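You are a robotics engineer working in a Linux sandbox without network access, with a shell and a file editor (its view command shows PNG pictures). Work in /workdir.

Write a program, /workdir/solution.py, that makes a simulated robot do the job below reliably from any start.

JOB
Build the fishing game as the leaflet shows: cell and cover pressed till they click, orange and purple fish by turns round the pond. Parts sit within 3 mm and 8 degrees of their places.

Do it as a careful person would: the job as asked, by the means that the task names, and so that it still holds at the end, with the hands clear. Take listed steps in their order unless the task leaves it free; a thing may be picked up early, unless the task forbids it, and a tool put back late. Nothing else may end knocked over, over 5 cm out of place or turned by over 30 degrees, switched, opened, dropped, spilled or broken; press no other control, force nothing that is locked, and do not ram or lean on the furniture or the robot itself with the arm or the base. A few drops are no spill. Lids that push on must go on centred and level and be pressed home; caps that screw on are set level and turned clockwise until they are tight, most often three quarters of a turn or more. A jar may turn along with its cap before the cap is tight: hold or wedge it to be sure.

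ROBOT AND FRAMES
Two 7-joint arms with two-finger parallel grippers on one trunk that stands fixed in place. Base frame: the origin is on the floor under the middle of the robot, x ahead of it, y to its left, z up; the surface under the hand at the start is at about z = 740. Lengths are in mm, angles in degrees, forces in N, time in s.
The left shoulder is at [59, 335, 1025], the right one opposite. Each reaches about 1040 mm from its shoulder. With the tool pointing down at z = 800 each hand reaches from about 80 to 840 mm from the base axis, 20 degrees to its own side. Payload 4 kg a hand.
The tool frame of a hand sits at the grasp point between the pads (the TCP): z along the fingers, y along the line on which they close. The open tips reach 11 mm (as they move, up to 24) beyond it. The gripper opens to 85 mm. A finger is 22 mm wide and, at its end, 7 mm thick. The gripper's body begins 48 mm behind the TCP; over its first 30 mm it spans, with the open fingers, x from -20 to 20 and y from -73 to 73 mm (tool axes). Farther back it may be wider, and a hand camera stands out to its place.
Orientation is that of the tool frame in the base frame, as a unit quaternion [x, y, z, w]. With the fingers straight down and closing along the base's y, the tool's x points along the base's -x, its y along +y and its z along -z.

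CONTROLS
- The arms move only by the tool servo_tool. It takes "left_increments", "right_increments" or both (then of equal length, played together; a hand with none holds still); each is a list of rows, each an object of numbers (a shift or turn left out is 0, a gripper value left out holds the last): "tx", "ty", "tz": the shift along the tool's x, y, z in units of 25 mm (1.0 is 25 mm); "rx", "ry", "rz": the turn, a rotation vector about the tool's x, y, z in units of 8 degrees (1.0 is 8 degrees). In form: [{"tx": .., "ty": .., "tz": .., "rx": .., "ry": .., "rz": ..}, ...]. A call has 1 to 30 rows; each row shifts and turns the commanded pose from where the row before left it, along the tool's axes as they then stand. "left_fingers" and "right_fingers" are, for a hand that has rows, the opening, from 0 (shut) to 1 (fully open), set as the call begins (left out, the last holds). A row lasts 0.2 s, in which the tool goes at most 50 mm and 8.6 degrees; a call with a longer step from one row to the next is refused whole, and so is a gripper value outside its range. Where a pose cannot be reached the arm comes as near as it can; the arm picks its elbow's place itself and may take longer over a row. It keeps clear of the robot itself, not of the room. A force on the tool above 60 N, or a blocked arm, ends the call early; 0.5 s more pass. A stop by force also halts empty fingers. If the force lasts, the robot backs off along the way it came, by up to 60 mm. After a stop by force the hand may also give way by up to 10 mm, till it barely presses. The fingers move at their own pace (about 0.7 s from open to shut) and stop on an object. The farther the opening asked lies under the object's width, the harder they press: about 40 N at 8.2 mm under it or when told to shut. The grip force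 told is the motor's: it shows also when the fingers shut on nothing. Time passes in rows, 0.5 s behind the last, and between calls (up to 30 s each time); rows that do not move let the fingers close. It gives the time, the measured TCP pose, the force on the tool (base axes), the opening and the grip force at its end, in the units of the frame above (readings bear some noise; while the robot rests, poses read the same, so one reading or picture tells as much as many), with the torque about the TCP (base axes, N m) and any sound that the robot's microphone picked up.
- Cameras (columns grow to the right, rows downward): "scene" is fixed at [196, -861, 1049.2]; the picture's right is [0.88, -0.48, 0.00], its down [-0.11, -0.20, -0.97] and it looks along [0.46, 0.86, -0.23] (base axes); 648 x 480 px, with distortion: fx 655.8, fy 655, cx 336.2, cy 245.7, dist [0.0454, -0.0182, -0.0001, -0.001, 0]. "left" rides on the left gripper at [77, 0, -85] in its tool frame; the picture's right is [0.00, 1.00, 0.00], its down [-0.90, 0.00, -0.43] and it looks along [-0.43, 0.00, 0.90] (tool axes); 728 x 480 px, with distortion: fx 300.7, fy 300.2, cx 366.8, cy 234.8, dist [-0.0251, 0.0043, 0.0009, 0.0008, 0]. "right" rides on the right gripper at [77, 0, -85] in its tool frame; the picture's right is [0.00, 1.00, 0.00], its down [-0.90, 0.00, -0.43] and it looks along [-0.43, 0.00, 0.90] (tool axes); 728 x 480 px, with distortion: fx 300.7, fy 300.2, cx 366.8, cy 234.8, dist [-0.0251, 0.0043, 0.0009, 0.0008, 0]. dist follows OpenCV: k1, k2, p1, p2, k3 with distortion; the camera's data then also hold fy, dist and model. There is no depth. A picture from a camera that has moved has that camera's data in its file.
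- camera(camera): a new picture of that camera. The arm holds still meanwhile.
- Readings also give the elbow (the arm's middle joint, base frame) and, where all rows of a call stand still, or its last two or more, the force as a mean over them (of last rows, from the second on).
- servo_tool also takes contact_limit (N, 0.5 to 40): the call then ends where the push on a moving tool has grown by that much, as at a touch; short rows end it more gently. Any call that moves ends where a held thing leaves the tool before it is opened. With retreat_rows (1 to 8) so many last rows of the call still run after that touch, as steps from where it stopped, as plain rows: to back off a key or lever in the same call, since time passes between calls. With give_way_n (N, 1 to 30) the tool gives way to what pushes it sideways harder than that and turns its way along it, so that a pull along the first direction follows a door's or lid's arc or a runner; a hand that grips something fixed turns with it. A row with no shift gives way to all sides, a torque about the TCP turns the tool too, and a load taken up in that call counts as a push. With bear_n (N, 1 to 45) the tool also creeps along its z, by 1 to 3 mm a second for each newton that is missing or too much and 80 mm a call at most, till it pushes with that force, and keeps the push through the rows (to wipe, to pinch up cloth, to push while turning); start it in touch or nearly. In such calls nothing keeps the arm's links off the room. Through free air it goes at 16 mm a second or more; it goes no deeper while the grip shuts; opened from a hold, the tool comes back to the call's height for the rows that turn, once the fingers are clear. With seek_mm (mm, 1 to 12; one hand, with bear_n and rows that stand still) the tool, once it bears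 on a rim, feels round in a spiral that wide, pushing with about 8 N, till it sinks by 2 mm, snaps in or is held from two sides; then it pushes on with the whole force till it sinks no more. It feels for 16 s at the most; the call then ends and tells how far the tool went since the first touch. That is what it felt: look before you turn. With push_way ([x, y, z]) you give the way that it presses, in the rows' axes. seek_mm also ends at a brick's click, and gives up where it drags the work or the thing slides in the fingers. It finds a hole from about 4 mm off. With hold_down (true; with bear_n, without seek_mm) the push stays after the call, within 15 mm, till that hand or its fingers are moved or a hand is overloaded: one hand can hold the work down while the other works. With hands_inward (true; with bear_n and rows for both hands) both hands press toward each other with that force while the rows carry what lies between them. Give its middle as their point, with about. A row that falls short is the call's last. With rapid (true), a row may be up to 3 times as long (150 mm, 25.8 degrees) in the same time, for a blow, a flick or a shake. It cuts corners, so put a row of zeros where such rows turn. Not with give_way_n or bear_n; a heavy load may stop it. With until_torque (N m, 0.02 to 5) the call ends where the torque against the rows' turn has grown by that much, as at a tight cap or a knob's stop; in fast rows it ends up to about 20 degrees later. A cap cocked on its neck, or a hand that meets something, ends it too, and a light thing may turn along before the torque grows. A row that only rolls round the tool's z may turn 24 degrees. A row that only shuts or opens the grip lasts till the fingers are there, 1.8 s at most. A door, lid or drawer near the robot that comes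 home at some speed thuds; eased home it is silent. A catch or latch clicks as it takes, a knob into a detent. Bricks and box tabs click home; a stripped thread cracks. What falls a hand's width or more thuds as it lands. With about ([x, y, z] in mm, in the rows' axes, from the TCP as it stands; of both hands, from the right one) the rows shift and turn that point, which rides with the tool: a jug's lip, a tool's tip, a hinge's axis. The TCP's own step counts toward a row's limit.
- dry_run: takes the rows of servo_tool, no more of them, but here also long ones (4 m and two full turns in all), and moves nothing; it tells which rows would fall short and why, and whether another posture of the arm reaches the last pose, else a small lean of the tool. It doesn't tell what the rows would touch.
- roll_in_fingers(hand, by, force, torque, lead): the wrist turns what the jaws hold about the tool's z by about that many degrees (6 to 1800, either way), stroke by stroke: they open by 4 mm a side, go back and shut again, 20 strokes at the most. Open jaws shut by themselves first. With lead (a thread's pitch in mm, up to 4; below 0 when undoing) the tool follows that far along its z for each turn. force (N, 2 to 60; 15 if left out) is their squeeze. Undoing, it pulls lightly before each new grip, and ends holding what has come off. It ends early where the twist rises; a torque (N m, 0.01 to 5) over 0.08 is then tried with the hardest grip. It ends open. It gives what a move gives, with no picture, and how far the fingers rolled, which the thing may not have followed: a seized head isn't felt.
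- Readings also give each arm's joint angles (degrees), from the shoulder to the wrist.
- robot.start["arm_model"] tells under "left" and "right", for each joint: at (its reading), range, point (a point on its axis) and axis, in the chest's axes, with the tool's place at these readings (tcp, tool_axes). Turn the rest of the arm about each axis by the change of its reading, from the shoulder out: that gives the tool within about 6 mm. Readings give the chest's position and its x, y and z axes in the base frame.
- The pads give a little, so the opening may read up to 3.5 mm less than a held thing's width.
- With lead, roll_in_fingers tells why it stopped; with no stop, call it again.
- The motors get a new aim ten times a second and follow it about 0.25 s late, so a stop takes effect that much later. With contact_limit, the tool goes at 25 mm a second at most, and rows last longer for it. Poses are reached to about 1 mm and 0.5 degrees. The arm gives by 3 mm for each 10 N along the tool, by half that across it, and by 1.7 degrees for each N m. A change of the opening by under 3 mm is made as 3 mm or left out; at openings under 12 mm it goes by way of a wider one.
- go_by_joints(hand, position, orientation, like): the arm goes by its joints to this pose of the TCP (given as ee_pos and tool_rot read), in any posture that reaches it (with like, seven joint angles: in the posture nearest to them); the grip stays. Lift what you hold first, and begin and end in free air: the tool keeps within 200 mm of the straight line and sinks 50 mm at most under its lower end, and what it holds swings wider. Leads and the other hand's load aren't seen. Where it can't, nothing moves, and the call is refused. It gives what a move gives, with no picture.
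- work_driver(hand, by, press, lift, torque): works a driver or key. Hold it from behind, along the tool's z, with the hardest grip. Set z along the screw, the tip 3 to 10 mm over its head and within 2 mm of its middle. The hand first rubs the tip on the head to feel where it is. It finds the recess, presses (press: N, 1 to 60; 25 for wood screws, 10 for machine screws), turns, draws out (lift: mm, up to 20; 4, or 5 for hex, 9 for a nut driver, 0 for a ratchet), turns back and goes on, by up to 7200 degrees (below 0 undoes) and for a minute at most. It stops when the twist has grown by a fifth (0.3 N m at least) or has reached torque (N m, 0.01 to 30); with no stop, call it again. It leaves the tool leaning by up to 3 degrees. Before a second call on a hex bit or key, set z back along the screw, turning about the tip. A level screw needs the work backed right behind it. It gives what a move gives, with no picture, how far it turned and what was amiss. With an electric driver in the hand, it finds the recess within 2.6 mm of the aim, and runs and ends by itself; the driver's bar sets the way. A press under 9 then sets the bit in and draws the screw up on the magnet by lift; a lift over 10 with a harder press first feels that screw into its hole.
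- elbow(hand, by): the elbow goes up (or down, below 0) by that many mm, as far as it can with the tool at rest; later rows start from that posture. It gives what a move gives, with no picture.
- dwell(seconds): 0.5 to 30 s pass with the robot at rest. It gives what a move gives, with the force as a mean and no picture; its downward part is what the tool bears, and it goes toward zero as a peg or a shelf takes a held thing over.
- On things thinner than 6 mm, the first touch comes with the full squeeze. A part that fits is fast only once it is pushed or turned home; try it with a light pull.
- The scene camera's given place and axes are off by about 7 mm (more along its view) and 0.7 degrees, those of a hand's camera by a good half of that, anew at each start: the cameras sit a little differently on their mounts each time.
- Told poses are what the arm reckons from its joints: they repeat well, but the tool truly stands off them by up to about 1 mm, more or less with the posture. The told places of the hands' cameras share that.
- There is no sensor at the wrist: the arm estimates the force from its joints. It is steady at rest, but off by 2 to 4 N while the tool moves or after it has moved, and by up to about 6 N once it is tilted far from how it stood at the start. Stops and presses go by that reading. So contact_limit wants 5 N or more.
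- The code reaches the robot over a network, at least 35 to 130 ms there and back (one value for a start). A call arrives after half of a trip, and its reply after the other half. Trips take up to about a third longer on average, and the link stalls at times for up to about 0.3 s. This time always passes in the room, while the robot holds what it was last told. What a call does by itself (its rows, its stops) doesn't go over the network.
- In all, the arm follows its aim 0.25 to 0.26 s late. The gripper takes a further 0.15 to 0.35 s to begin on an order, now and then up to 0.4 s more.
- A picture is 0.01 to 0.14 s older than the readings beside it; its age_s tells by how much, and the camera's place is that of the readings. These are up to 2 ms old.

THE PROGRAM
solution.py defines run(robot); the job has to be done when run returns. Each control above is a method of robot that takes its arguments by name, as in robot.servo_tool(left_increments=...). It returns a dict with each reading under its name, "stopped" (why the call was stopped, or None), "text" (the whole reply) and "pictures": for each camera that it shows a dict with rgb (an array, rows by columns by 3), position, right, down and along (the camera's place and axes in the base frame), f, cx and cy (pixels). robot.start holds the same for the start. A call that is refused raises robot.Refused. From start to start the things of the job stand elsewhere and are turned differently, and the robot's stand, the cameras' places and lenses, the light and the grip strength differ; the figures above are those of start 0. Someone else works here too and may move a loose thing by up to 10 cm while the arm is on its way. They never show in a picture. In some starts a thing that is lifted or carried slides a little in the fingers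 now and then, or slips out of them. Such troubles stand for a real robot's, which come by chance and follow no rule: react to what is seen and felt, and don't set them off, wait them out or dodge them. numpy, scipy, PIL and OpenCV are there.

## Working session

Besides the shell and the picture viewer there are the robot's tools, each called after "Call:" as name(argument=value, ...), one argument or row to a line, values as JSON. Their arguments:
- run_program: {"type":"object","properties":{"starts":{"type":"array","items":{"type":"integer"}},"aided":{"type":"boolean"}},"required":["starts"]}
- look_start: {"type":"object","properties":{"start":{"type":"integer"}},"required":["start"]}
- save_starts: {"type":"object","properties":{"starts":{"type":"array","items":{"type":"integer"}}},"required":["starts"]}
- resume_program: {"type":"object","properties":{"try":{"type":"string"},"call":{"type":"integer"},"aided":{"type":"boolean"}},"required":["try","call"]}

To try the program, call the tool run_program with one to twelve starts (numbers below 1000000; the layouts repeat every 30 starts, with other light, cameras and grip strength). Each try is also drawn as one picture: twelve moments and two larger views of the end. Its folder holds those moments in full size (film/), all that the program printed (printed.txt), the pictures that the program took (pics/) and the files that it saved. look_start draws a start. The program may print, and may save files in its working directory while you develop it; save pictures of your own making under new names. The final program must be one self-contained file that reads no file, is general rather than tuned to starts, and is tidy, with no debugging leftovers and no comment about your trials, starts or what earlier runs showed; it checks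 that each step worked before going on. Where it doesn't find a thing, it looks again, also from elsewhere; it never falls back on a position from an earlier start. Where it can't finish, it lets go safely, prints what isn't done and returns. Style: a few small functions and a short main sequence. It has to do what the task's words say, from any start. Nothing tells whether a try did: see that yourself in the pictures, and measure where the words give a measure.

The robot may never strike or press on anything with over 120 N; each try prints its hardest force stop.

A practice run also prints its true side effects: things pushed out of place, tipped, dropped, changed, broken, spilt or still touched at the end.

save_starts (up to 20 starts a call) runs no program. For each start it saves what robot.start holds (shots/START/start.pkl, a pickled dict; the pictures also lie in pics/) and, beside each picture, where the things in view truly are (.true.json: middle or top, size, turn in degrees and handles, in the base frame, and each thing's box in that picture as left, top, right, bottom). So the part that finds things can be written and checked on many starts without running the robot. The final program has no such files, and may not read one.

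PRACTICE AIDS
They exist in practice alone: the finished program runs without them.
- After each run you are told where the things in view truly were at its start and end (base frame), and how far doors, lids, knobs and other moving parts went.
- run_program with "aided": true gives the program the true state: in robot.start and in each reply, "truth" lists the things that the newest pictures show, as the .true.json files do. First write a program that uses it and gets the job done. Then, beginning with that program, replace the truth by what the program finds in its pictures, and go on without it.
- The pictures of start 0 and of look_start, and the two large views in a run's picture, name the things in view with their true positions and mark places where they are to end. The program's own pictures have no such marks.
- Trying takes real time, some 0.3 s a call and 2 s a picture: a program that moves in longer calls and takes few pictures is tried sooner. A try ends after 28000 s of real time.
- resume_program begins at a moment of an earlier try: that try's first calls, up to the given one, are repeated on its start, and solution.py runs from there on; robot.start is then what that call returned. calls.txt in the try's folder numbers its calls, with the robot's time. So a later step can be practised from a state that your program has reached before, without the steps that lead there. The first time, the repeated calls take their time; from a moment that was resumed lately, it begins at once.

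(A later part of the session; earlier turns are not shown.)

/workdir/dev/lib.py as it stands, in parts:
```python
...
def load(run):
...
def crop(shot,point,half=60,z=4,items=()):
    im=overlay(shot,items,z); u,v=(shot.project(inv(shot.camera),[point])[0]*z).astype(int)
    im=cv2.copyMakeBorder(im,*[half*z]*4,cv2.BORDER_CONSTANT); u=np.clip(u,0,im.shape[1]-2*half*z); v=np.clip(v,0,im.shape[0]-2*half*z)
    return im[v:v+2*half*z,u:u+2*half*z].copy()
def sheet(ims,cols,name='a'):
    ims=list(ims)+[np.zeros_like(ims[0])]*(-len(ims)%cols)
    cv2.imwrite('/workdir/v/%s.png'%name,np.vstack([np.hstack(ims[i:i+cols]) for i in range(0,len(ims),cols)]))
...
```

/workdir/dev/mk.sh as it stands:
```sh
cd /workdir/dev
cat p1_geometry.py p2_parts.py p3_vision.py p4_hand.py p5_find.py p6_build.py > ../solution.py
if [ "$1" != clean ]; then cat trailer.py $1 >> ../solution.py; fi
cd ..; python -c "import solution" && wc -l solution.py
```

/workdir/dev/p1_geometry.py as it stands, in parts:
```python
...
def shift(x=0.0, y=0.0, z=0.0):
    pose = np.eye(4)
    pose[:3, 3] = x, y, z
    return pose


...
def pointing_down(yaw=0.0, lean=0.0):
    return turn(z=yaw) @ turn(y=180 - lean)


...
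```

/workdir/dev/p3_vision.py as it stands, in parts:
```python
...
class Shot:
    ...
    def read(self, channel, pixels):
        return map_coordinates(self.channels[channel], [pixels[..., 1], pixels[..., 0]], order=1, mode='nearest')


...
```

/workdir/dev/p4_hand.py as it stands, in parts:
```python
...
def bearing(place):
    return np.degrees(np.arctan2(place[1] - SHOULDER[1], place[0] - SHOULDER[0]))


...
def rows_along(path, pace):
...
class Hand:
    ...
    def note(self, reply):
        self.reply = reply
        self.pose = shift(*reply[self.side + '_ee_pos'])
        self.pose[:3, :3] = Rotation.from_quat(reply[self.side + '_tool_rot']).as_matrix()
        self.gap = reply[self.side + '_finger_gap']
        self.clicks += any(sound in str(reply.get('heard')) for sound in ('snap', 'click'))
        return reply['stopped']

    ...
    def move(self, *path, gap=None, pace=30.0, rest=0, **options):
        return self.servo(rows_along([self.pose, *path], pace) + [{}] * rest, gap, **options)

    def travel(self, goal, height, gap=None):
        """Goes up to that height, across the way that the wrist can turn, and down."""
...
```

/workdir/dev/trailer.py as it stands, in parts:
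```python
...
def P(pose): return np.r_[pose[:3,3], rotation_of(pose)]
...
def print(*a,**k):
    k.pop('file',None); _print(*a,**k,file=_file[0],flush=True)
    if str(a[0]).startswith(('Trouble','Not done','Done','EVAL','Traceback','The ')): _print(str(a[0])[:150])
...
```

```bash
cd /workdir/runs; sed -n 100,145p 011_start8/log.txt | cut -c1-200; sed -n 124,135p 011_start5/log.txt | cut -c1-200; sed -n 88,99p 011_start6/log.txt | cut -c1-200; grep -h "Trouble\|STOP" 01[01]*/log.txt | cut -c1-170
```

```text
  OFF orange fish [-0.64 -0.92  0.02  0.34 -0.64 -2.  ]
== purple fish t=445.2 call 245
    find #78 purple fish 0.83 moved [-3.13  1.69  3.28  0.   -0.    3.66] truth-est [ 0.28 -0.01  0.39] yaw 143 tilt 0/0
    found [729.72   8.01 744.11 155.99] truth-est [ 0.28 -0.01  0.39] yaw -1 tilt 0/0
    pick #79 purple fish 0.92 moved [ 0.    0.13 -0.   -0.   -0.    0.  ] truth-est [0.34 0.11 0.39] yaw -1 tilt 0/0
    picked: tool yaw 36 lean 10 gap 23.6
    STOP stopped in row 4 (right hand): the held thing left the tool; the commanded pose is now the measured one call 259 ['install', 'insert', 'aim']
Trouble: stopped in row 4 (right hand): the held thing left the tool; the commanded pose is now the measured one
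== purple fish t=470.9 call 260
    find #82 purple fish 0.46 moved [-3.22 -1.55  3.61  0.    0.   22.84] truth-est [-0.27  0.12  2.2 ] yaw 153 tilt 33/0
    find #84 purple fish 0.88 moved [-1.7  -3.2   3.26 -0.   -0.   19.66] truth-est [ 0.07 -0.22  0.44] yaw 176 tilt 0/0
    found [ 729.93  -35.78  744.06 -155.18] truth-est [ 0.07 -0.22  0.44] yaw 0 tilt 0/0
    pick #85 purple fish 0.92 moved [ 0.16 -0.03  0.01 -0.    0.   -0.  ] truth-est [ 0.23 -0.18  0.43] yaw 0 tilt 0/0
    picked: tool yaw 25 lean 6 gap 24.0
    insert/aim/track_load #86 purple fish 0.93 moved [ 0.68  0.09  0.   -0.02 -0.19  0.  ] truth-est [0.02 1.12 0.84] yaw -0 tilt 1/1
    insert/aim/track_tub #86 tub 0.99 moved [ 0.09  0.16 -0.05  0.01  0.   -0.02] truth-est [ 0.25  0.67 -0.2 ] yaw 0 tilt 0/0
    let go at [ 21.78 -37.91   4.93  -0.01   0.25 -60.18] F [-1.8, 0.6, 6.9]
    inspect #88 tub 0.99 moved [ 0.24 -0.06  0.21 -0.03 -0.01 -0.07] truth-est [ 0.21  0.92 -0.41] yaw 1 tilt 0/0
    inspect #88 purple fish 1.00 moved [-0.98 -0.19 -0.13  0.21  0.54 -0.  ] truth-est [ 0.09 -0.16  0.14] yaw 1 tilt 0/1
  OFF purple fish [-0.98 -0.19 -0.13  0.21  0.54 -0.  ]
== purple fish t=518.8 call 288
    find #91 purple fish 0.45 moved [-2.55 -1.39  3.85 -0.    0.   10.29] truth-est [-0.16 -0.21  1.96] yaw 168 tilt 33/0
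    find #93 purple fish 0.81 moved [-1.18 -3.76  3.35  0.   -0.   10.92] truth-est [0.28 0.12 0.35] yaw -112 tilt 0/0
    found [ 729.72  -80.12  744.15 -105.42] truth-est [0.28 0.12 0.35] yaw 0 tilt 0/0
    pick #94 purple fish 0.98 moved [ 0.02 -0.12 -0.    0.   -0.    0.  ] truth-est [0.4  0.11 0.35] yaw 0 tilt 0/0
    picked: tool yaw -1 lean 4 gap 23.6
    STOP stopped in row 4 (right hand): the held thing left the tool; the commanded pose is now the measured one call 306 ['install', 'insert', 'aim']
Trouble: stopped in row 4 (right hand): the held thing left the tool; the commanded pose is now the measured one
== purple fish t=551.4 call 307
    find #97 purple fish 0.43 moved [ -3.05  -1.63   3.61   0.     0.   -15.12] truth-est [-0.16  0.07  2.2 ] yaw -167 tilt 33/0
    find #99 purple fish 0.30 moved [ 0.13 -0.66  3.14 -0.    0.   -4.33] truth-est [-1.75  0.74  1.68] yaw -112 tilt 34/0
    find #104 purple fish 0.45 moved [-2.68 -2.79  3.68  0.    0.   -9.6 ] truth-est [-0.36  0.21  2.15] yaw 178 tilt 33/0
    find #106 purple fish 0.33 moved [-2.05 -3.21  2.94 -0.    0.   -2.05] truth-est [-2.01  0.45  1.89] yaw -109 tilt 34/0
Trouble: the purple fish is nowhere to be seen
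== purple fish t=614.9 call 340
    find #113 purple fish 0.43 moved [-1.55 -2.89  3.62 -0.    0.   -7.32] truth-est [-0.28  0.14  2.21] yaw -173 tilt 33/0
    find #115 purple fish 0.31 moved [-1.54 -3.48  2.8  -0.    0.   -2.82] truth-est [-2.17  0.72  2.02] yaw -105 tilt 34/0
    find #118 purple fish 0.35 moved [-2.24 -1.72  3.72  0.    0.    4.43] truth-est [-0.36  0.11  2.09] yaw 177 tilt 33/0
Trouble: the purple fish is nowhere to be seen
== purple fish t=671.6 call 369
    find #127 purple fish 0.40 moved [-2.41 -1.61  3.34  0.    0.   26.07] truth-est [-0.66  0.18  2.47] yaw 151 tilt 33/0
    find #130 purple fish 0.46 moved [-1.57 -2.37  3.63  0.    0.   -4.71] truth-est [-0.24 -0.08  2.2 ] yaw -174 tilt 33/0
    find #132 purple fish 0.33 moved [ -1.54  -3.04   2.92  -0.     0.   -11.26] truth-est [-2.09  0.75  1.91] yaw -97 tilt 34/0
    find #136 purple fish 0.11 moved [-2.51 -2.05 -2.33 -0.   -0.   -2.77] truth-est [-6.79  1.74  7.14] yaw -114 tilt 34/0
Trouble: the purple fish is nowhere to be seen
Traceback (most recent call last):
== purple fish t=507.7 call 291
    find #89 purple fish 0.83 moved [-3.14  0.76  3.1  -0.   -0.    3.86] truth-est [-0.43 -0.23  0.02] yaw -101 tilt 0/0
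    found [ 730.43  -79.77  744.48 -105.74] truth-est [-0.43 -0.23  0.02] yaw 1 tilt 0/0
    pick #90 purple fish 1.00 moved [ 0.19 -0.24  0.    0.    0.   -0.  ] truth-est [-0.15 -0.11  0.02] yaw 1 tilt 0/0
    picked: tool yaw 29 lean 4 gap 24.0
    insert/aim/track_load #91 purple fish 0.86 moved [ 0.15 -0.08  0.08 -0.09 -0.18 -0.01] truth-est [ 0.09 -0.18  0.94] yaw 15 tilt 1/0
    insert/aim/track_tub #91 tub 1.00 moved [ 0.27  0.23  0.03 -0.   -0.01  0.01] truth-est [-1.02  0.65 -0.67] yaw 0 tilt 0/0
    let go at [21.73 38.78  4.85 -0.04  0.33 60.3 ] F [0.4, 0.8, 4.8]
    inspect #93 tub 1.00 moved [ 0.04 -0.23 -0.07 -0.    0.01  0.02] truth-est [-0.82  0.76 -0.59] yaw 0 tilt 0/0
    inspect #93 purple fish 0.92 moved [ 0.85  0.7   0.    0.1  -0.12  0.  ] truth-est [-0.31  0.33 -0.15] yaw 15 tilt 0/0
  OFF purple fish [ 0.85  0.7   0.    0.09 -0.14 16.  ]
EVAL FAIL mot 1.0/-1/0 gea 1.0/0/0 cel 0.9/0/0 dis 1.3/0/0 cov 0.5/0/0 ora 2.0/1/0 pur 1.4/-1/0 ora 1.3/2/0 pur 1.8/-1/0 ora 1.8/0/0 BAD pur 1.6/15/0
== orange fish t=355.3 call 201
    find #61 orange fish 0.80 moved [-1.35 -3.69  3.31  0.   -0.    1.91] truth-est [-0.13 -0.2  -0.18] yaw -135 tilt 0/0
    found [ 730.13   52.2   744.68 -129.5 ] truth-est [-0.13 -0.2  -0.18] yaw -1 tilt 0/0
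    pick #62 orange fish 0.87 moved [ 0.36 -0.24  0.02 -0.    0.   -0.  ] truth-est [ 0.29 -0.08 -0.2 ] yaw -1 tilt 0/0
    picked: tool yaw 5 lean 14 gap 23.9
    insert/aim/track_load #63 orange fish 0.87 moved [ 0.06 -0.13  0.05 -0.08 -0.11 -0.  ] truth-est [-1.19  0.54  0.83] yaw -18 tilt 1/0
    insert/aim/track_tub #63 tub 0.99 moved [ 0.38  0.31 -0.17 -0.01  0.01  0.01] truth-est [-0.17  0.83 -0.19] yaw -0 tilt 0/0
    let go at [-22.27  38.21   5.68   0.19  -0.07 119.97] F [-0.6, -0.1, 4.1]
    inspect #65 tub 1.00 moved [-0.18 -0.26 -0.01  0.    0.   -0.03] truth-est [ 0.11  0.65 -0.18] yaw 0 tilt 0/0
    inspect #65 orange fish 1.00 moved [ 0.01  0.85  0.37  0.02  0.18 -0.  ] truth-est [ 0.34 -0.07 -0.25] yaw -18 tilt 0/0
  OFF orange fish [  0.01   0.85   0.37  -0.01   0.18 -18.  ]
== purple fish t=403.5 call 226
Trouble: the views of the tub do not agree
Trouble: the motor is no longer where it was
    STOP stopped in row 11 (right hand): the held thing left the tool; the commanded pose is now the measured one call 121 ['install', 'insert', 'aim']
Trouble: stopped in row 11 (right hand): the held thing left the tool; the commanded pose is now the measured one
Trouble: the disc is nowhere to be seen
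Trouble: the disc is nowhere to be seen
Trouble: the disc is nowhere to be seen
    raise Trouble('too many')
<run_path>.Trouble: too many
Trouble: the disc has slipped
    raise Trouble(f'the {part.name} has slipped')
<run_path>.Trouble: the disc has slipped
    STOP stopped in row 4 (right hand): the held thing left the tool; the commanded pose is now the measured one call 259 ['install', 'insert', 'aim']
Trouble: stopped in row 4 (right hand): the held thing left the tool; the commanded pose is now the measured one
    STOP stopped in row 4 (right hand): the held thing left the tool; the commanded pose is now the measured one call 306 ['install', 'insert', 'aim']
Trouble: stopped in row 4 (right hand): the held thing left the tool; the commanded pose is now the measured one
Trouble: the purple fish is nowhere to be seen
Trouble: the purple fish is nowhere to be seen
Trouble: the purple fish is nowhere to be seen
    raise Trouble('too many')
<run_path>.Trouble: too many
```

```bash
cd /workdir/dev; cat dbg_draw.py; cat > t8.py <<'E'
exec(open('lib.py').read())
ims=[]
L=load('011_start7')
for i in (33,34):
    tag,s,truth,ld,tub=L[i]
    ims.append(cv2.cvtColor(s.rgb,cv2.COLOR_RGB2BGR))
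    print([t for t in truth if t['name']=='pond disc'])
L=load('011_start13')
for i in (38,40):
    tag,s,truth,ld,tub=L[i]
    ims.append(cv2.cvtColor(s.rgb,cv2.COLOR_RGB2BGR))
    print([t for t in truth if t['name']=='pond disc'])
sheet(ims,2)
E
python t8.py
```

```text
def overlay(shot, items, z=2):
    """items: (part, pose, others)"""
    im = cv2.resize(shot.rgb[:, :, ::-1], None, fx=z, fy=z, interpolation=cv2.INTER_CUBIC)
    tc = inv(shot.camera)
    for part, pose, others in items:
        view = tc @ pose
        bl = [(shot.fingers, inv(shot.mount))] + [(o.solids, tc @ p) for o, p in others]
        for ch, solids in part.outlines:
            pts, n = visible_outline(shot, part, solids, view, bl)
            if not len(pts): continue
            uv = shot.project(view, pts); e, ok = nearest_edges(shot, ch, uv, n, 2)
            ok = ok & (np.abs(((e - uv) * n).sum(1)) < 1.2)
            for p, k in zip(uv, ok):
                cv2.circle(im, tuple(np.round(((p + .5) * z - .5) * 16).astype(int).tolist()), 12, (255, 255, 0) if k else (255, 0, 255), -1, cv2.LINE_AA, 4)
    return im
[{'name': 'pond disc', 'centre': [531.0, 99.0, 754.0], 'size': [130.0, 132.0, 28.0], 'yaw': -99.0, 'tilt': 0, 'foot_top_z': [740.0, 768.0]}]
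[{'name': 'pond disc', 'centre': [603.0, -113.0, 789.0], 'size': [130.0, 132.0, 28.0], 'yaw': -92.0, 'tilt': 3, 'foot_top_z': [771.0, 806.0]}]
[{'name': 'pond disc', 'centre': [571.0, -48.0, 779.0], 'size': [130.0, 132.0, 28.0], 'yaw': -100.0, 'tilt': 8, 'foot_top_z': [753.0, 805.0]}]
[{'name': 'pond disc', 'centre': [571.0, -48.0, 779.0], 'size': [130.0, 132.0, 28.0], 'yaw': -100.0, 'tilt': 8, 'foot_top_z': [753.0, 805.0]}]
```

View /workdir/v/a.png

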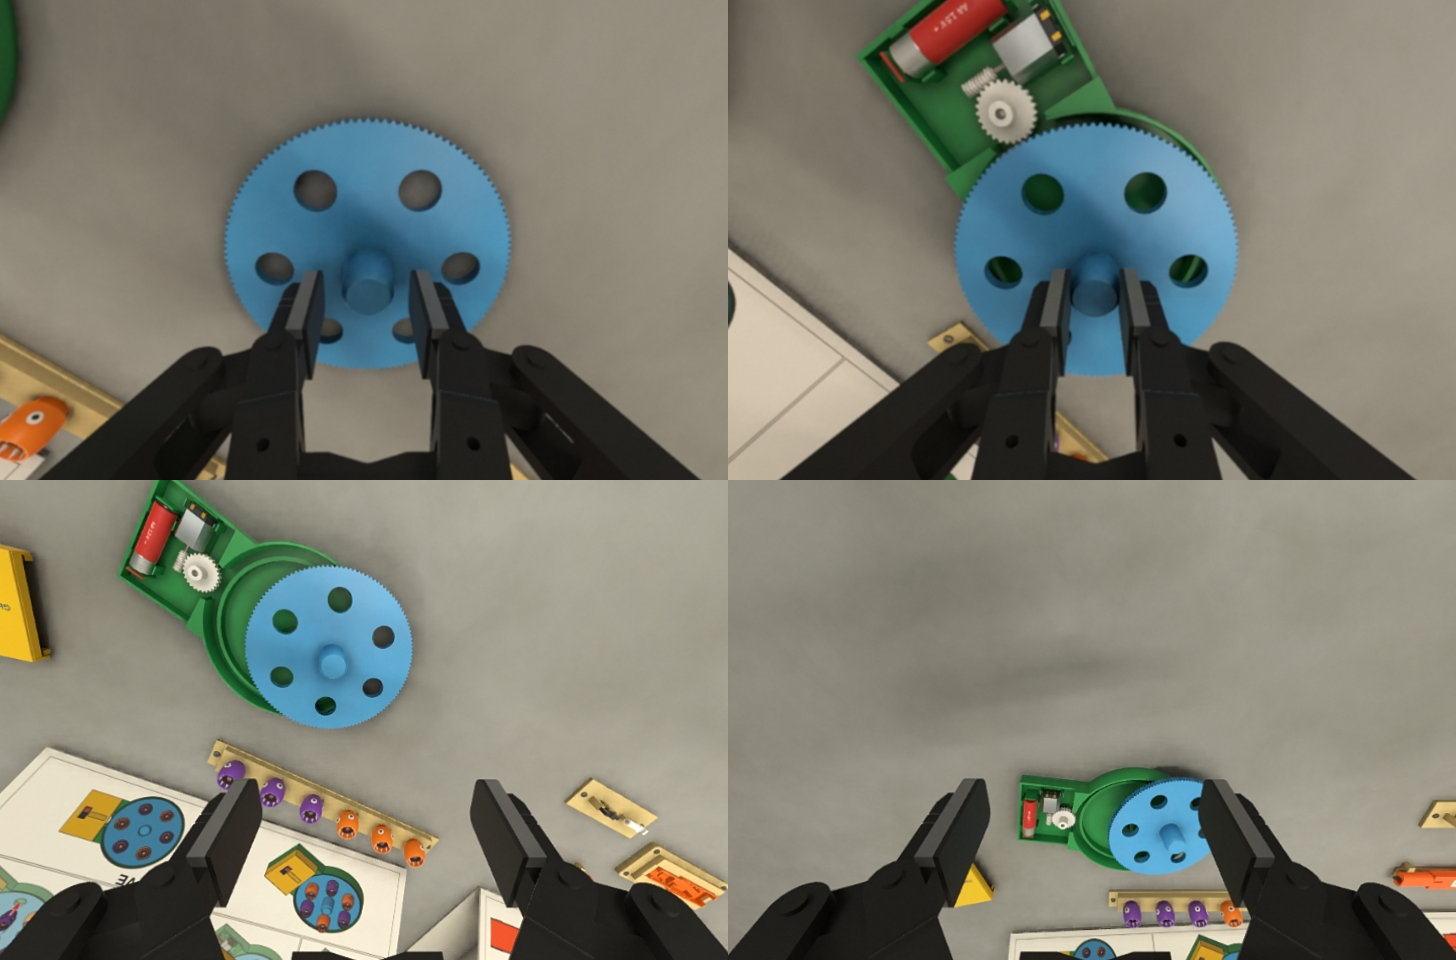

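```bash
cd /workdir/dev; cat > t8.py <<'E'
exec(open('lib.py').read())
ims=[]
L=load('011_start8')
for i in (96,97,98,99):
    tag,s,truth,ld,tub=L[i]
    print([t for t in truth if 'fish' in t['name'] and t['tilt']>5])
    ims.append(crop(s,(735,-35,760),110,3))
sheet(ims,2)
st=pickle.load(open('/workdir/shots/0/start.pkl','rb')); print(st['arm_model']['right'])
print(json.load(open('/workdir/shots/0/pics/000_right.true.json'))['things'])
E
python t8.py; ls /workdir/runs/011_start8/film; ls /workdir/shots
```

```text
[{'name': 'purple fish', 'centre': [735.0, 11.0, 761.0], 'size': [24.0, 24.0, 31.0], 'yaw': -92.0, 'tilt': 33, 'foot_top_z': [738.0, 783.0]}, {'name': 'purple fish', 'centre': [735.0, -78.0, 760.0], 'size': [24.0, 24.0, 31.0], 'yaw': -25.0, 'tilt': 34, 'foot_top_z': [738.0, 783.0]}]
[{'name': 'purple fish', 'centre': [735.0, 11.0, 761.0], 'size': [24.0, 24.0, 31.0], 'yaw': -92.0, 'tilt': 33, 'foot_top_z': [738.0, 783.0]}, {'name': 'purple fish', 'centre': [735.0, -78.0, 760.0], 'size': [24.0, 24.0, 31.0], 'yaw': -25.0, 'tilt': 34, 'foot_top_z': [738.0, 783.0]}]
[{'name': 'purple fish', 'centre': [735.0, 11.0, 761.0], 'size': [24.0, 24.0, 31.0], 'yaw': -92.0, 'tilt': 33, 'foot_top_z': [738.0, 783.0]}, {'name': 'purple fish', 'centre': [735.0, -78.0, 760.0], 'size': [24.0, 24.0, 31.0], 'yaw': -25.0, 'tilt': 34, 'foot_top_z': [738.0, 783.0]}]
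[{'name': 'purple fish', 'centre': [735.0, 11.0, 761.0], 'size': [24.0, 24.0, 31.0], 'yaw': -92.0, 'tilt': 33, 'foot_top_z': [738.0, 783.0]}, {'name': 'purple fish', 'centre': [735.0, -78.0, 760.0], 'size': [24.0, 24.0, 31.0], 'yaw': -25.0, 'tilt': 34, 'foot_top_z': [738.0, 783.0]}]
{'at': [-26.52, 44.46, -64.91, 77.7, 39.82, 82.06, 143.23], 'range': [[-175.0, 175.0], [-126.0, 126.0], [-175.0, 175.0], [2.0, 145.0], [-175.0, 175.0], [-117.0, 117.0], [-175.0, 175.0]], 'point': [[60.0, -330.0, -128.4], [57.6, -334.8, 0.0], [186.6, -406.3, 150.2], [316.0, -467.8, 304.4], [478.8, -340.0, 279.6], [562.7, -277.0, 265.0], [562.6, -276.9, 97.5]], 'axis': [[0.0, 0.0, 1.0], [0.4465, 0.8948, 0.0], [-0.6267, 0.3127, -0.7138], [-0.389, 0.6681, 0.6343], [-0.7932, -0.5931, 0.1382], [-0.5988, 0.8009, 0.0], [0.0, 0.0001, 1.0]], 'slides': [False, False, False, False, False, False, False], 'tcp': [562.6, -276.9, -44.5], 'tool_axes': [[-1.0, -0.0002, 0.0], [-0.0002, 1.0, -0.0001], [0.0, -0.0001, -1.0]]}
[{'name': 'game tub', 'centre': [569.0, -133.0, 755.0], 'size': [201.0, 141.0, 30.0], 'yaw': -108.0, 'tilt': 0, 'foot_top_z': [740.0, 770.0], 'box': [399, 103, 600, 248]}, {'name': 'game motor', 'centre': [494.0, -293.0, 748.0], 'size': [47.0, 20.0, 15.0], 'yaw': -22.0, 'tilt': 0, 'foot_top_z': [740.0, 755.0], 'box': [340, 72, 369, 126]}, {'name': 'drive gear', 'centre': [497.0, -359.0, 747.0], 'size': [24.0, 24.0, 14.0], 'yaw': -84.0, 'tilt': 0, 'foot_top_z': [740.0, 754.0], 'box': [270, 89, 299, 119]}, {'name': 'pond disc', 'centre': [582.0, 128.0, 754.0], 'size': [130.0, 132.0, 28.0], 'yaw': -90.0, 'tilt': 0, 'foot_top_z': [740.0, 768.0], 'box': [661, 128, 744, 244]}, {'name': 'orange fish', 'centre': [730.0, 140.0, 759.0], 'size': [24.0, 24.0, 31.0], 'yaw': -140.0, 'tilt': 0, 'foot_top_z':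 [744.0, 775.0], 'box': [677, 295, 711, 319]}, {'name': 'purple fish', 'centre': [730.0, 8.0, 759.0], 'size': [24.0, 24.0, 31.0], 'yaw': -115.0, 'tilt': 0, 'foot_top_z': [744.0, 775.0], 'box': [578, 294, 606, 319]}, {'name': 'orange fish', 'centre': [730.0, 96.0, 759.0], 'size': [24.0, 24.0, 31.0], 'yaw': -90.0, 'tilt': 0, 'foot_top_z': [744.0, 775.0], 'box': [645, 295, 676, 318]}, {'name': 'purple fish', 'centre': [730.0, -36.0, 759.0], 'size': [24.0, 24.0, 31.0], 'yaw': -65.0, 'tilt': 0, 'foot_top_z': [744.0, 775.0], 'box': [545, 294, 572, 319]}, {'name': 'orange fish', 'centre': [730.0, 52.0, 759.0], 'size': [24.0, 24.0, 31.0], 'yaw': -40.0, 'tilt': 0, 'foot_top_z': [744.0, 775.0], 'box': [612, 294, 641, 318]}, {'name': 'purple fish', 'centre': [730.0, -80.0, 759.0], 'size': [24.0, 24.0, 31.0], 'yaw': -15.0, 'tilt': 0, 'foot_top_z': [744.0, 775.0], 'box': [512, 295, 536, 317]}, {'name': 'red cell', 'centre': [666.0, -439.0, 747.0], 'size': [14.0, 50.0, 14.0], 'yaw': -115.0, 'tilt': 0, 'foot_top_z': [740.0, 754.0], 'box': [223, 235, 245, 274]}, {'name': 'motor cover', 'centre': [673.0, -319.0, 750.0], 'size': [59.0, 86.0, 20.0], 'yaw': -92.0, 'tilt': 0, 'foot_top_z': [740.0, 760.0], 'box': [306, 226, 358, 296]}, {'name': 'black lever', 'centre': [575.0, 289.0, 763.0], 'size': [27.0, 6.0, 17.0], 'yaw': -90.0, 'tilt': 0, 'foot_top_z': [754.0, 771.0]}, {'name': 'white plunger', 'centre': [575.0, 340.0, 757.0], 'size': [30.0, 8.0, 7.0], 'yaw': 90.0, 'tilt': 0, 'foot_top_z': [753.0, 760.0]}, {'name': 'labelled cover', 'centre': [675.0, 315.0, 754.0], 'size': [110.0, 24.0, 9.0], 'yaw': -90.0, 'tilt': 0, 'foot_top_z': [750.0, 759.0]}, {'name': 'fishing game leaflet', 'centre': [896.0, -96.0, 873.0], 'size': [420.0, 193.0, 265.0], 'yaw': -85.0, 'tilt': 0, 'foot_top_z': [740.0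, 1005.0], 'box': [341, 325, 678, 485]}]
00_0s.png
01_41s.png
02_80s.png
03_109s.png
04_136s.png
05_171s.png
06_241s.png
07_299s.png
08_374s.png
09_463s.png
10_636s.png
11_737s.png
0
1
10
11
12
13
14
15
16
17
18
19
2
20
21
22
23
24
25
26
27
28
29
3
4
5
6
7
8
9
```

View /workdir/v/a.png

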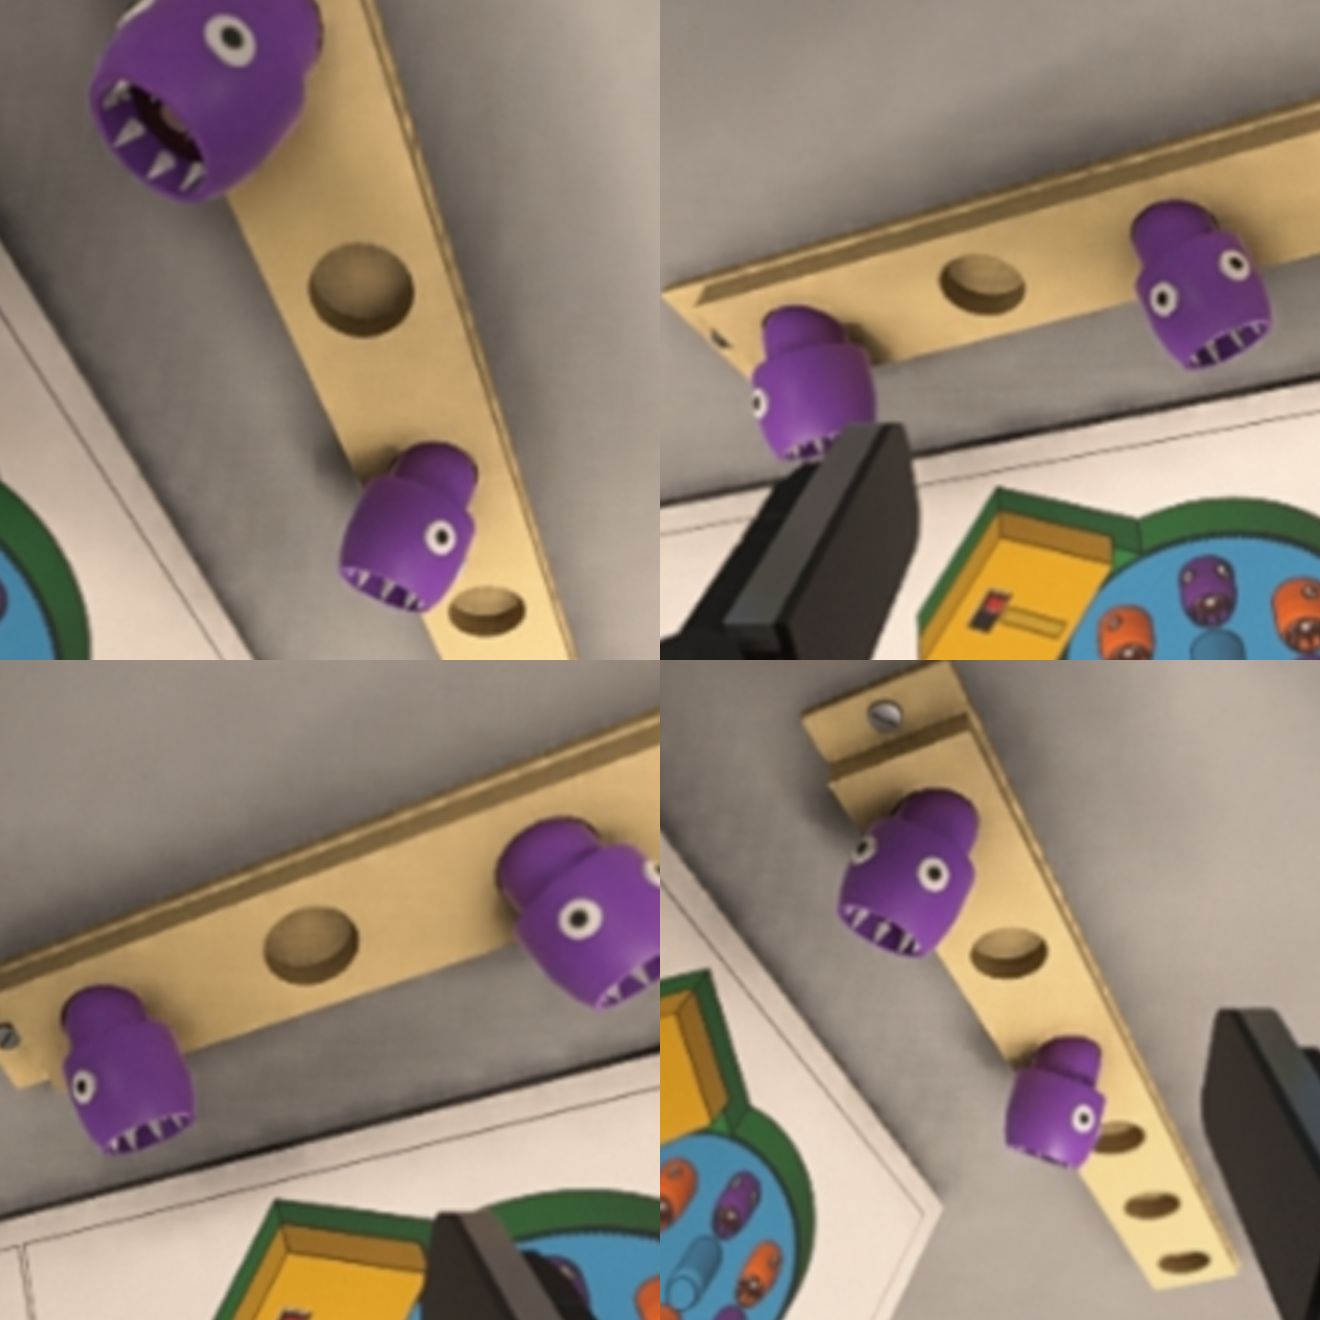

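View /workdir/runs/011_start8/film.png

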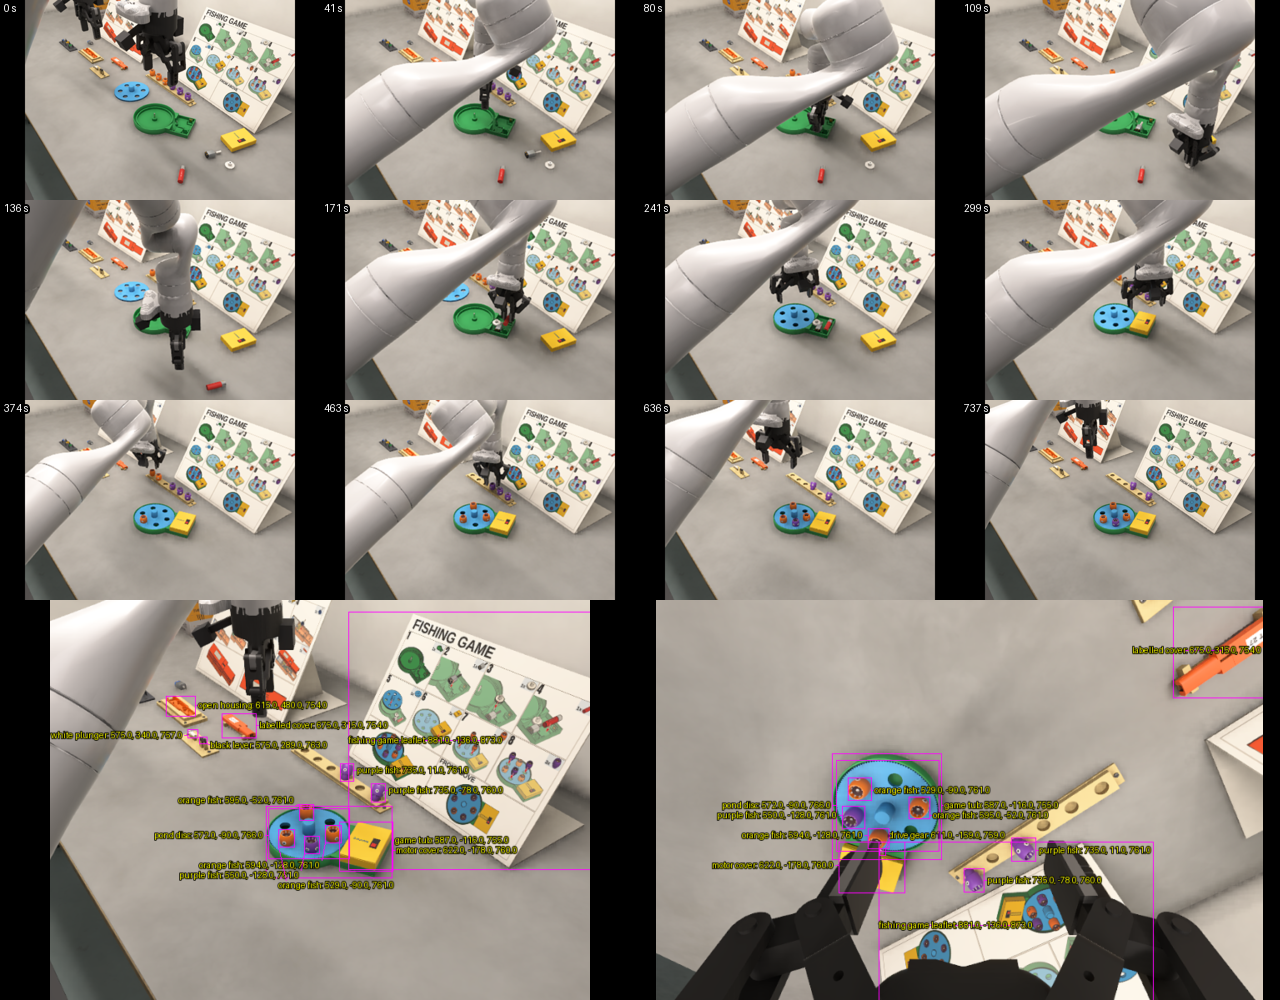

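```bash
cd /workdir/dev; grep -h clicked ../runs/01[01]*/log.txt | sort | uniq -c; cat > e1.py <<'E'

def _run(robot):
    left, hand = Hand(robot, 'left'), Hand(robot, 'right')
    left.move(shift(380, 420, 1080) @ pointing_down(-20))
    hand.move(shift(560, -300, 1050) @ pointing_down())
    print(hand.reply['right_joint angles'])
    for pos in ([560,-300,1050],[560,-300,1050],[600,-300,1050],[520,-300,1100],[560,-200,1000],[450,-350,1050]):
        try:
            j=list(hand.reply['right_joint angles']); 
            hand.note(robot.go_by_joints(hand='right', position=pos, orientation=[0, 1, 0, 0], like=[-24, 45, -50, 75, -135, -75, -30]))
            print('flip ok',pos,hand.reply['right_joint angles']); break
        except robot.Refused as e: print('refused',pos,e)
    r=robot.dry_run(right_increments=rows_along([hand.pose,shift(900,-300,800)@pointing_down(0,-40)],100)); print({k:v for k,v in r.items() if k not in('pictures','truth')})
    for x,y in ((400,-300),(400,-50),(480,-500)):
        b=bearing((x,y))
        for yaw in (-120,-90,-60,-30,0,30,60,90,120,150):
            out=[]
            hand.travel(shift(x,y,880)@pointing_down(b+yaw),880)
            for lean in (45,-45,0):
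                goal=shift(x,y,860)@pointing_down(b+yaw,lean); t0=hand.reply['time']
                st=hand.move(goal,rest=2)
                e=P(inv(goal)@hand.pose)
                out.append(f"{lean}: err {norm(e[:3]):.0f}/{norm(e[3:]):.0f} t{hand.reply['time']-t0:.1f} q{np.round(hand.reply['right_joint angles']).astype(int).tolist()} elbz {hand.reply['right_elbow'][2]:.0f} {st or ''}")
            print(x,y,'yaw',yaw,' | '.join(out[:2]))
E
sh mk.sh e1.py
```

```text
     16   clicked True
936 solution.py
```

Call:
run_program(
  starts=[12],
  aided=true,
)

```text
start 12: the program ran to its end; ended at 357 s after 126 calls; force stops 0; side effects: none; picture: runs/012_start12/film.png
truly, at the start (base frame, mm): game tub middle [600.0, -121.0, 755.0], turned -88.0 degrees; game motor middle [577.0, -287.0, 748.0], turned -10.0 degrees; drive gear middle [469.0, -321.0, 747.0], turned -106.0 degrees; pond disc middle [595.0, 116.0, 754.0], turned -114.0 degrees; orange fish middle [730.0, 140.0, 759.0], turned -140.0 degrees; purple fish middle [730.0, 8.0, 759.0], turned -115.0 degrees; orange fish middle [730.0, 96.0, 759.0], turned -90.0 degrees; purple fish middle [730.0, -36.0, 759.0], turned -65.0 degrees; orange fish middle [730.0, 52.0, 759.0], turned -40.0 degrees; purple fish middle [730.0, -80.0, 759.0], turned -15.0 degrees; red cell middle [651.0, -415.0, 747.0], turned -50.0 degrees; motor cover middle [668.0, -307.0, 750.0], turned -102.0 degrees; black lever middle [575.0, 289.0, 763.0], turned -90.0 degrees; white plunger middle [575.0, 340.0, 757.0], turned 90.0 degrees; labelled cover middle [675.0, 315.0, 754.0], turned -90.0 degrees; open housing middle [615.0, 480.0, 754.0], turned -90.0 degrees
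truly, at the end (base frame, mm): game tub middle [600.0, -121.0, 755.0], turned -88.0 degrees; game motor middle [577.0, -287.0, 748.0], turned -10.0 degrees; drive gear middle [469.0, -321.0, 747.0], turned -106.0 degrees; pond disc middle [595.0, 116.0, 754.0], turned -114.0 degrees; orange fish middle [730.0, 140.0, 759.0], turned -140.0 degrees; purple fish middle [730.0, 8.0, 759.0], turned -115.0 degrees; orange fish middle [730.0, 96.0, 759.0], turned -90.0 degrees; purple fish middle [730.0, -36.0, 759.0], turned -65.0 degrees; orange fish middle [730.0, 52.0, 759.0], turned -40.0 degrees; purple fish middle [730.0, -80.0, 759.0], turned -15.0 degrees; red cell middle [651.0, -415.0, 747.0], turned -50.0 degrees; motor cover middle [668.0, -307.0, 750.0], turned -102.0 degrees; white plunger middle [575.0, 340.0, 757.0], turned 90.0 degrees; black lever middle [575.0, 289.0, 763.0], turned -90.0 degrees; open housing middle [615.0, 480.0, 754.0], turned -90.0 degrees; labelled cover middle [675.0, 315.0, 754.0], turned -90.0 degrees
```

```bash
cd /workdir/runs; cat $(ls -d * | tail -1)/log.txt | cut -c1-900
```

```text
[-27.3, 38.9, -62.5, 69.4, 33.7, 90.0, 151.1]
flip ok [560, -300, 1050] [-24.9, 36.6, -55.9, 69.4, -150.3, -88.4, -25.7]
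{'stopped': None, 'text': 'right hand would fall short: row 3, 4, 5, 6 (row 3: joint 6 at its end (1 is at the shoulder); short by 65.0 mm and 6.0 degrees; no clear posture reaches the last pose from here)', 'right hand would fall short': 'row 3, 4, 5, 6 (row 3: joint 6 at its end (1 is at the shoulder); short by 65.0 mm and 6.0 degrees; no clear posture reaches the last pose from here)'}
400 -300 yaw -120 45: err 1/0 t2.4 q[19, 46, -14, 97, -147, -82, -165] elbz 1321  | -45: err 0/0 t3.5 q[-79, 59, -71, 132, -154, -21, -115] elbz 1247 
400 -300 yaw -90 45: err 0/0 t2.4 q[15, 44, -34, 114, -125, -79, -169] elbz 1332  | -45: err 0/0 t3.5 q[-69, 66, -72, 112, -159, -52, -92] elbz 1203 
400 -300 yaw -60 45: err 0/0 t2.4 q[15, 39, -40, 134, -104, -71, -170] elbz 1356  | -45: err 1/0 t3.5 q[-54, 70, -72, 95, -156, -77, -76] elbz 1176 
400 -300 yaw -30 45: err 5/13 t2.0 q[-18, 30, -60, 145, -87, -52, -143] elbz 1392  | -45: err 1/0 t3.4 q[-39, 74, -74, 84, -148, -97, -62] elbz 1149 
400 -300 yaw 0 45: err 9/18 t1.6 q[-52, 43, -86, 145, -85, -49, -97] elbz 1338  | -45: err 1/0 t3.2 q[-24, 71, -68, 80, -143, -107, -42] elbz 1168 
400 -300 yaw 30 45: err 5/11 t2.1 q[-72, 54, -86, 145, -80, -33, -52] elbz 1279  | -45: err 0/0 t3.5 q[-11, 63, -56, 85, -139, -105, -19] elbz 1220 
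400 -300 yaw 60 45: err 0/0 t2.4 q[-81, 81, -93, 132, -114, -43, 22] elbz 1096  | -45: err 1/0 t3.5 q[-3, 59, -56, 96, -128, -102, -7] elbz 1244 
400 -300 yaw 90 45: err 1/0 t2.4 q[-70, 89, -97, 112, -131, -70, 58] elbz 1038  | -45: err 1/0 t3.5 q[1, 55, -59, 113, -116, -97, 1] elbz 1268 
400 -300 yaw 120 45: err 1/0 t2.4 q[-55, 88, -94, 95, -138, -90, 84] elbz 1048  | -45: err 1/0 t3.5 q[2, 52, -63, 133, -102, -92, 4] elbz 1287 
400 -300 yaw 150 45: err 1/0 t2.4 q[-40, 84, -89, 84, -139, -106, 106] elbz 1073  | -45: err 1/13 t3.0 q[-25, 53, -86, 145, -89, -84, 35] elbz 1281 
400 -50 yaw -120 45: err 1/0 t2.3 q[49, 55, -18, 75, -142, -94, -158] elbz 1267  | -45: err 1/0 t3.6 q[-32, 62, -70, 117, -153, -26, -120] elbz 1226 
400 -50 yaw -90 45: err 1/0 t2.4 q[47, 49, -31, 96, -122, -84, -156] elbz 1302  | -45: err 1/0 t3.5 q[-23, 70, -72, 95, -157, -59, -95] elbz 1172 
400 -50 yaw -60 45: err 0/0 t2.4 q[43, 43, -38, 118, -100, -72, -155] elbz 1335  | -45: err 1/0 t3.5 q[-7, 72, -68, 74, -158, -86, -72] elbz 1158 
400 -50 yaw -30 45: err 1/0 t2.6 q[27, 42, -50, 138, -71, -68, -151] elbz 1341  | -45: err 1/0 t3.7 q[8, 76, -67, 58, -150, -108, -53] elbz 1133 
400 -50 yaw 0 45: err 1/1 t2.9 q[-9, 68, -85, 145, -55, -77, -107] elbz 1192  | -45: err 0/0 t3.7 q[22, 74, -57, 51, -143, -118, -27] elbz 1147 
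400 -50 yaw 30 45: err 1/1 t2.6 q[-32, 66, -80, 136, -60, -33, -58] elbz 1199  | -45: err 1/0 t3.9 q[32, 68, -47, 58, -136, -114, -4] elbz 1183 
400 -50 yaw 60 45: err 1/0 t2.4 q[-34, 72, -81, 117, -128, -34, 37] elbz 1159  | -45: err 0/0 t3.5 q[38, 62, -44, 75, -127, -105, 11] elbz 1230 
400 -50 yaw 90 45: err 0/0 t2.4 q[-24, 80, -86, 94, -142, -66, 72] elbz 1100  | -45: err 1/0 t3.5 q[39, 55, -46, 96, -114, -94, 19] elbz 1270 
400 -50 yaw 120 45: err 1/0 t2.4 q[-9, 81, -83, 74, -145, -91, 98] elbz 1096  | -45: err 1/0 t3.5 q[35, 50, -52, 118, -96, -84, 23] elbz 1300 
400 -50 yaw 150 45: err 1/0 t2.4 q[7, 80, -77, 58, -142, -111, 122] elbz 1103  | -45: err 1/0 t3.5 q[20, 50, -63, 137, -72, -81, 32] elbz 1297 
480 -500 yaw -120 45: err 1/0 t2.4 q[-9, 55, -11, 73, -145, -92, -153] elbz 1266  | -45: err 1/0 t3.5 q[-92, 62, -69, 115, -154, -26, -119] elbz 1224 
480 -500 yaw -90 45: err 0/0 t2.4 q[-14, 50, -30, 94, -121, -84, -154] elbz 1298  | -45: err 0/0 t3.5 q[-83, 71, -72, 92, -157, -60, -95] elbz 1168 
480 -500 yaw -60 45: err 0/0 t2.4 q[-18, 44, -37, 116, -100, -72, -153] elbz 1331  | -45: err 1/0 t3.5 q[-67, 73, -68, 71, -158, -88, -72] elbz 1152 
480 -500 yaw -30 45: err 0/0 t2.6 q[-35, 43, -49, 136, -70, -68, -150] elbz 1338  | -45: err 1/0 t3.7 q[-51, 76, -66, 53, -149, -110, -51] elbz 1129 
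480 -500 yaw 0 45: err 0/0 t2.6 q[-69, 58, -74, 144, -48, -65, -115] elbz 1253  | -45: err 1/0 t4.1 q[-36, 72, -48, 47, -149, -117, -21] elbz 1156 
480 -500 yaw 30 45: err 1/1 t3.0 q[-57, 32, -16, 135, -118, 30, -11] elbz 1381  | -45: err 1/0 t4.7 q[2, 65, 37, 56, -9, 104, -143] elbz 1199 
480 -500 yaw 60 45: err 1/0 t2.4 q[-52, 37, -2, 116, -65, 50, -36] elbz 1360  | -45: err 0/0 t3.5 q[16, 59, 39, 74, 2, 83, -126] elbz 1240 
480 -500 yaw 90 45: err 1/0 t2.4 q[-47, 46, 1, 94, -43, 71, -38] elbz 1318  | -45: err 1/0 t3.5 q[30, 52, 44, 96, 11, 56, -114] elbz 1281 
480 -500 yaw 120 45: err 1/0 t2.4 q[-40, 55, 0, 72, -28, 91, -31] elbz 1266  | -45: err 1/0 t3.5 q[43, 48, 54, 118, 19, 24, -101] elbz 1301 
480 -500 yaw 150 45: err 0/0 t2.4 q[-32, 62, -1, 55, -14, 105, -19] elbz 1222  | -45: err 1/0 t3.6 q[42, 44, 61, 138, 13, -16, -66] elbz 1324 
```

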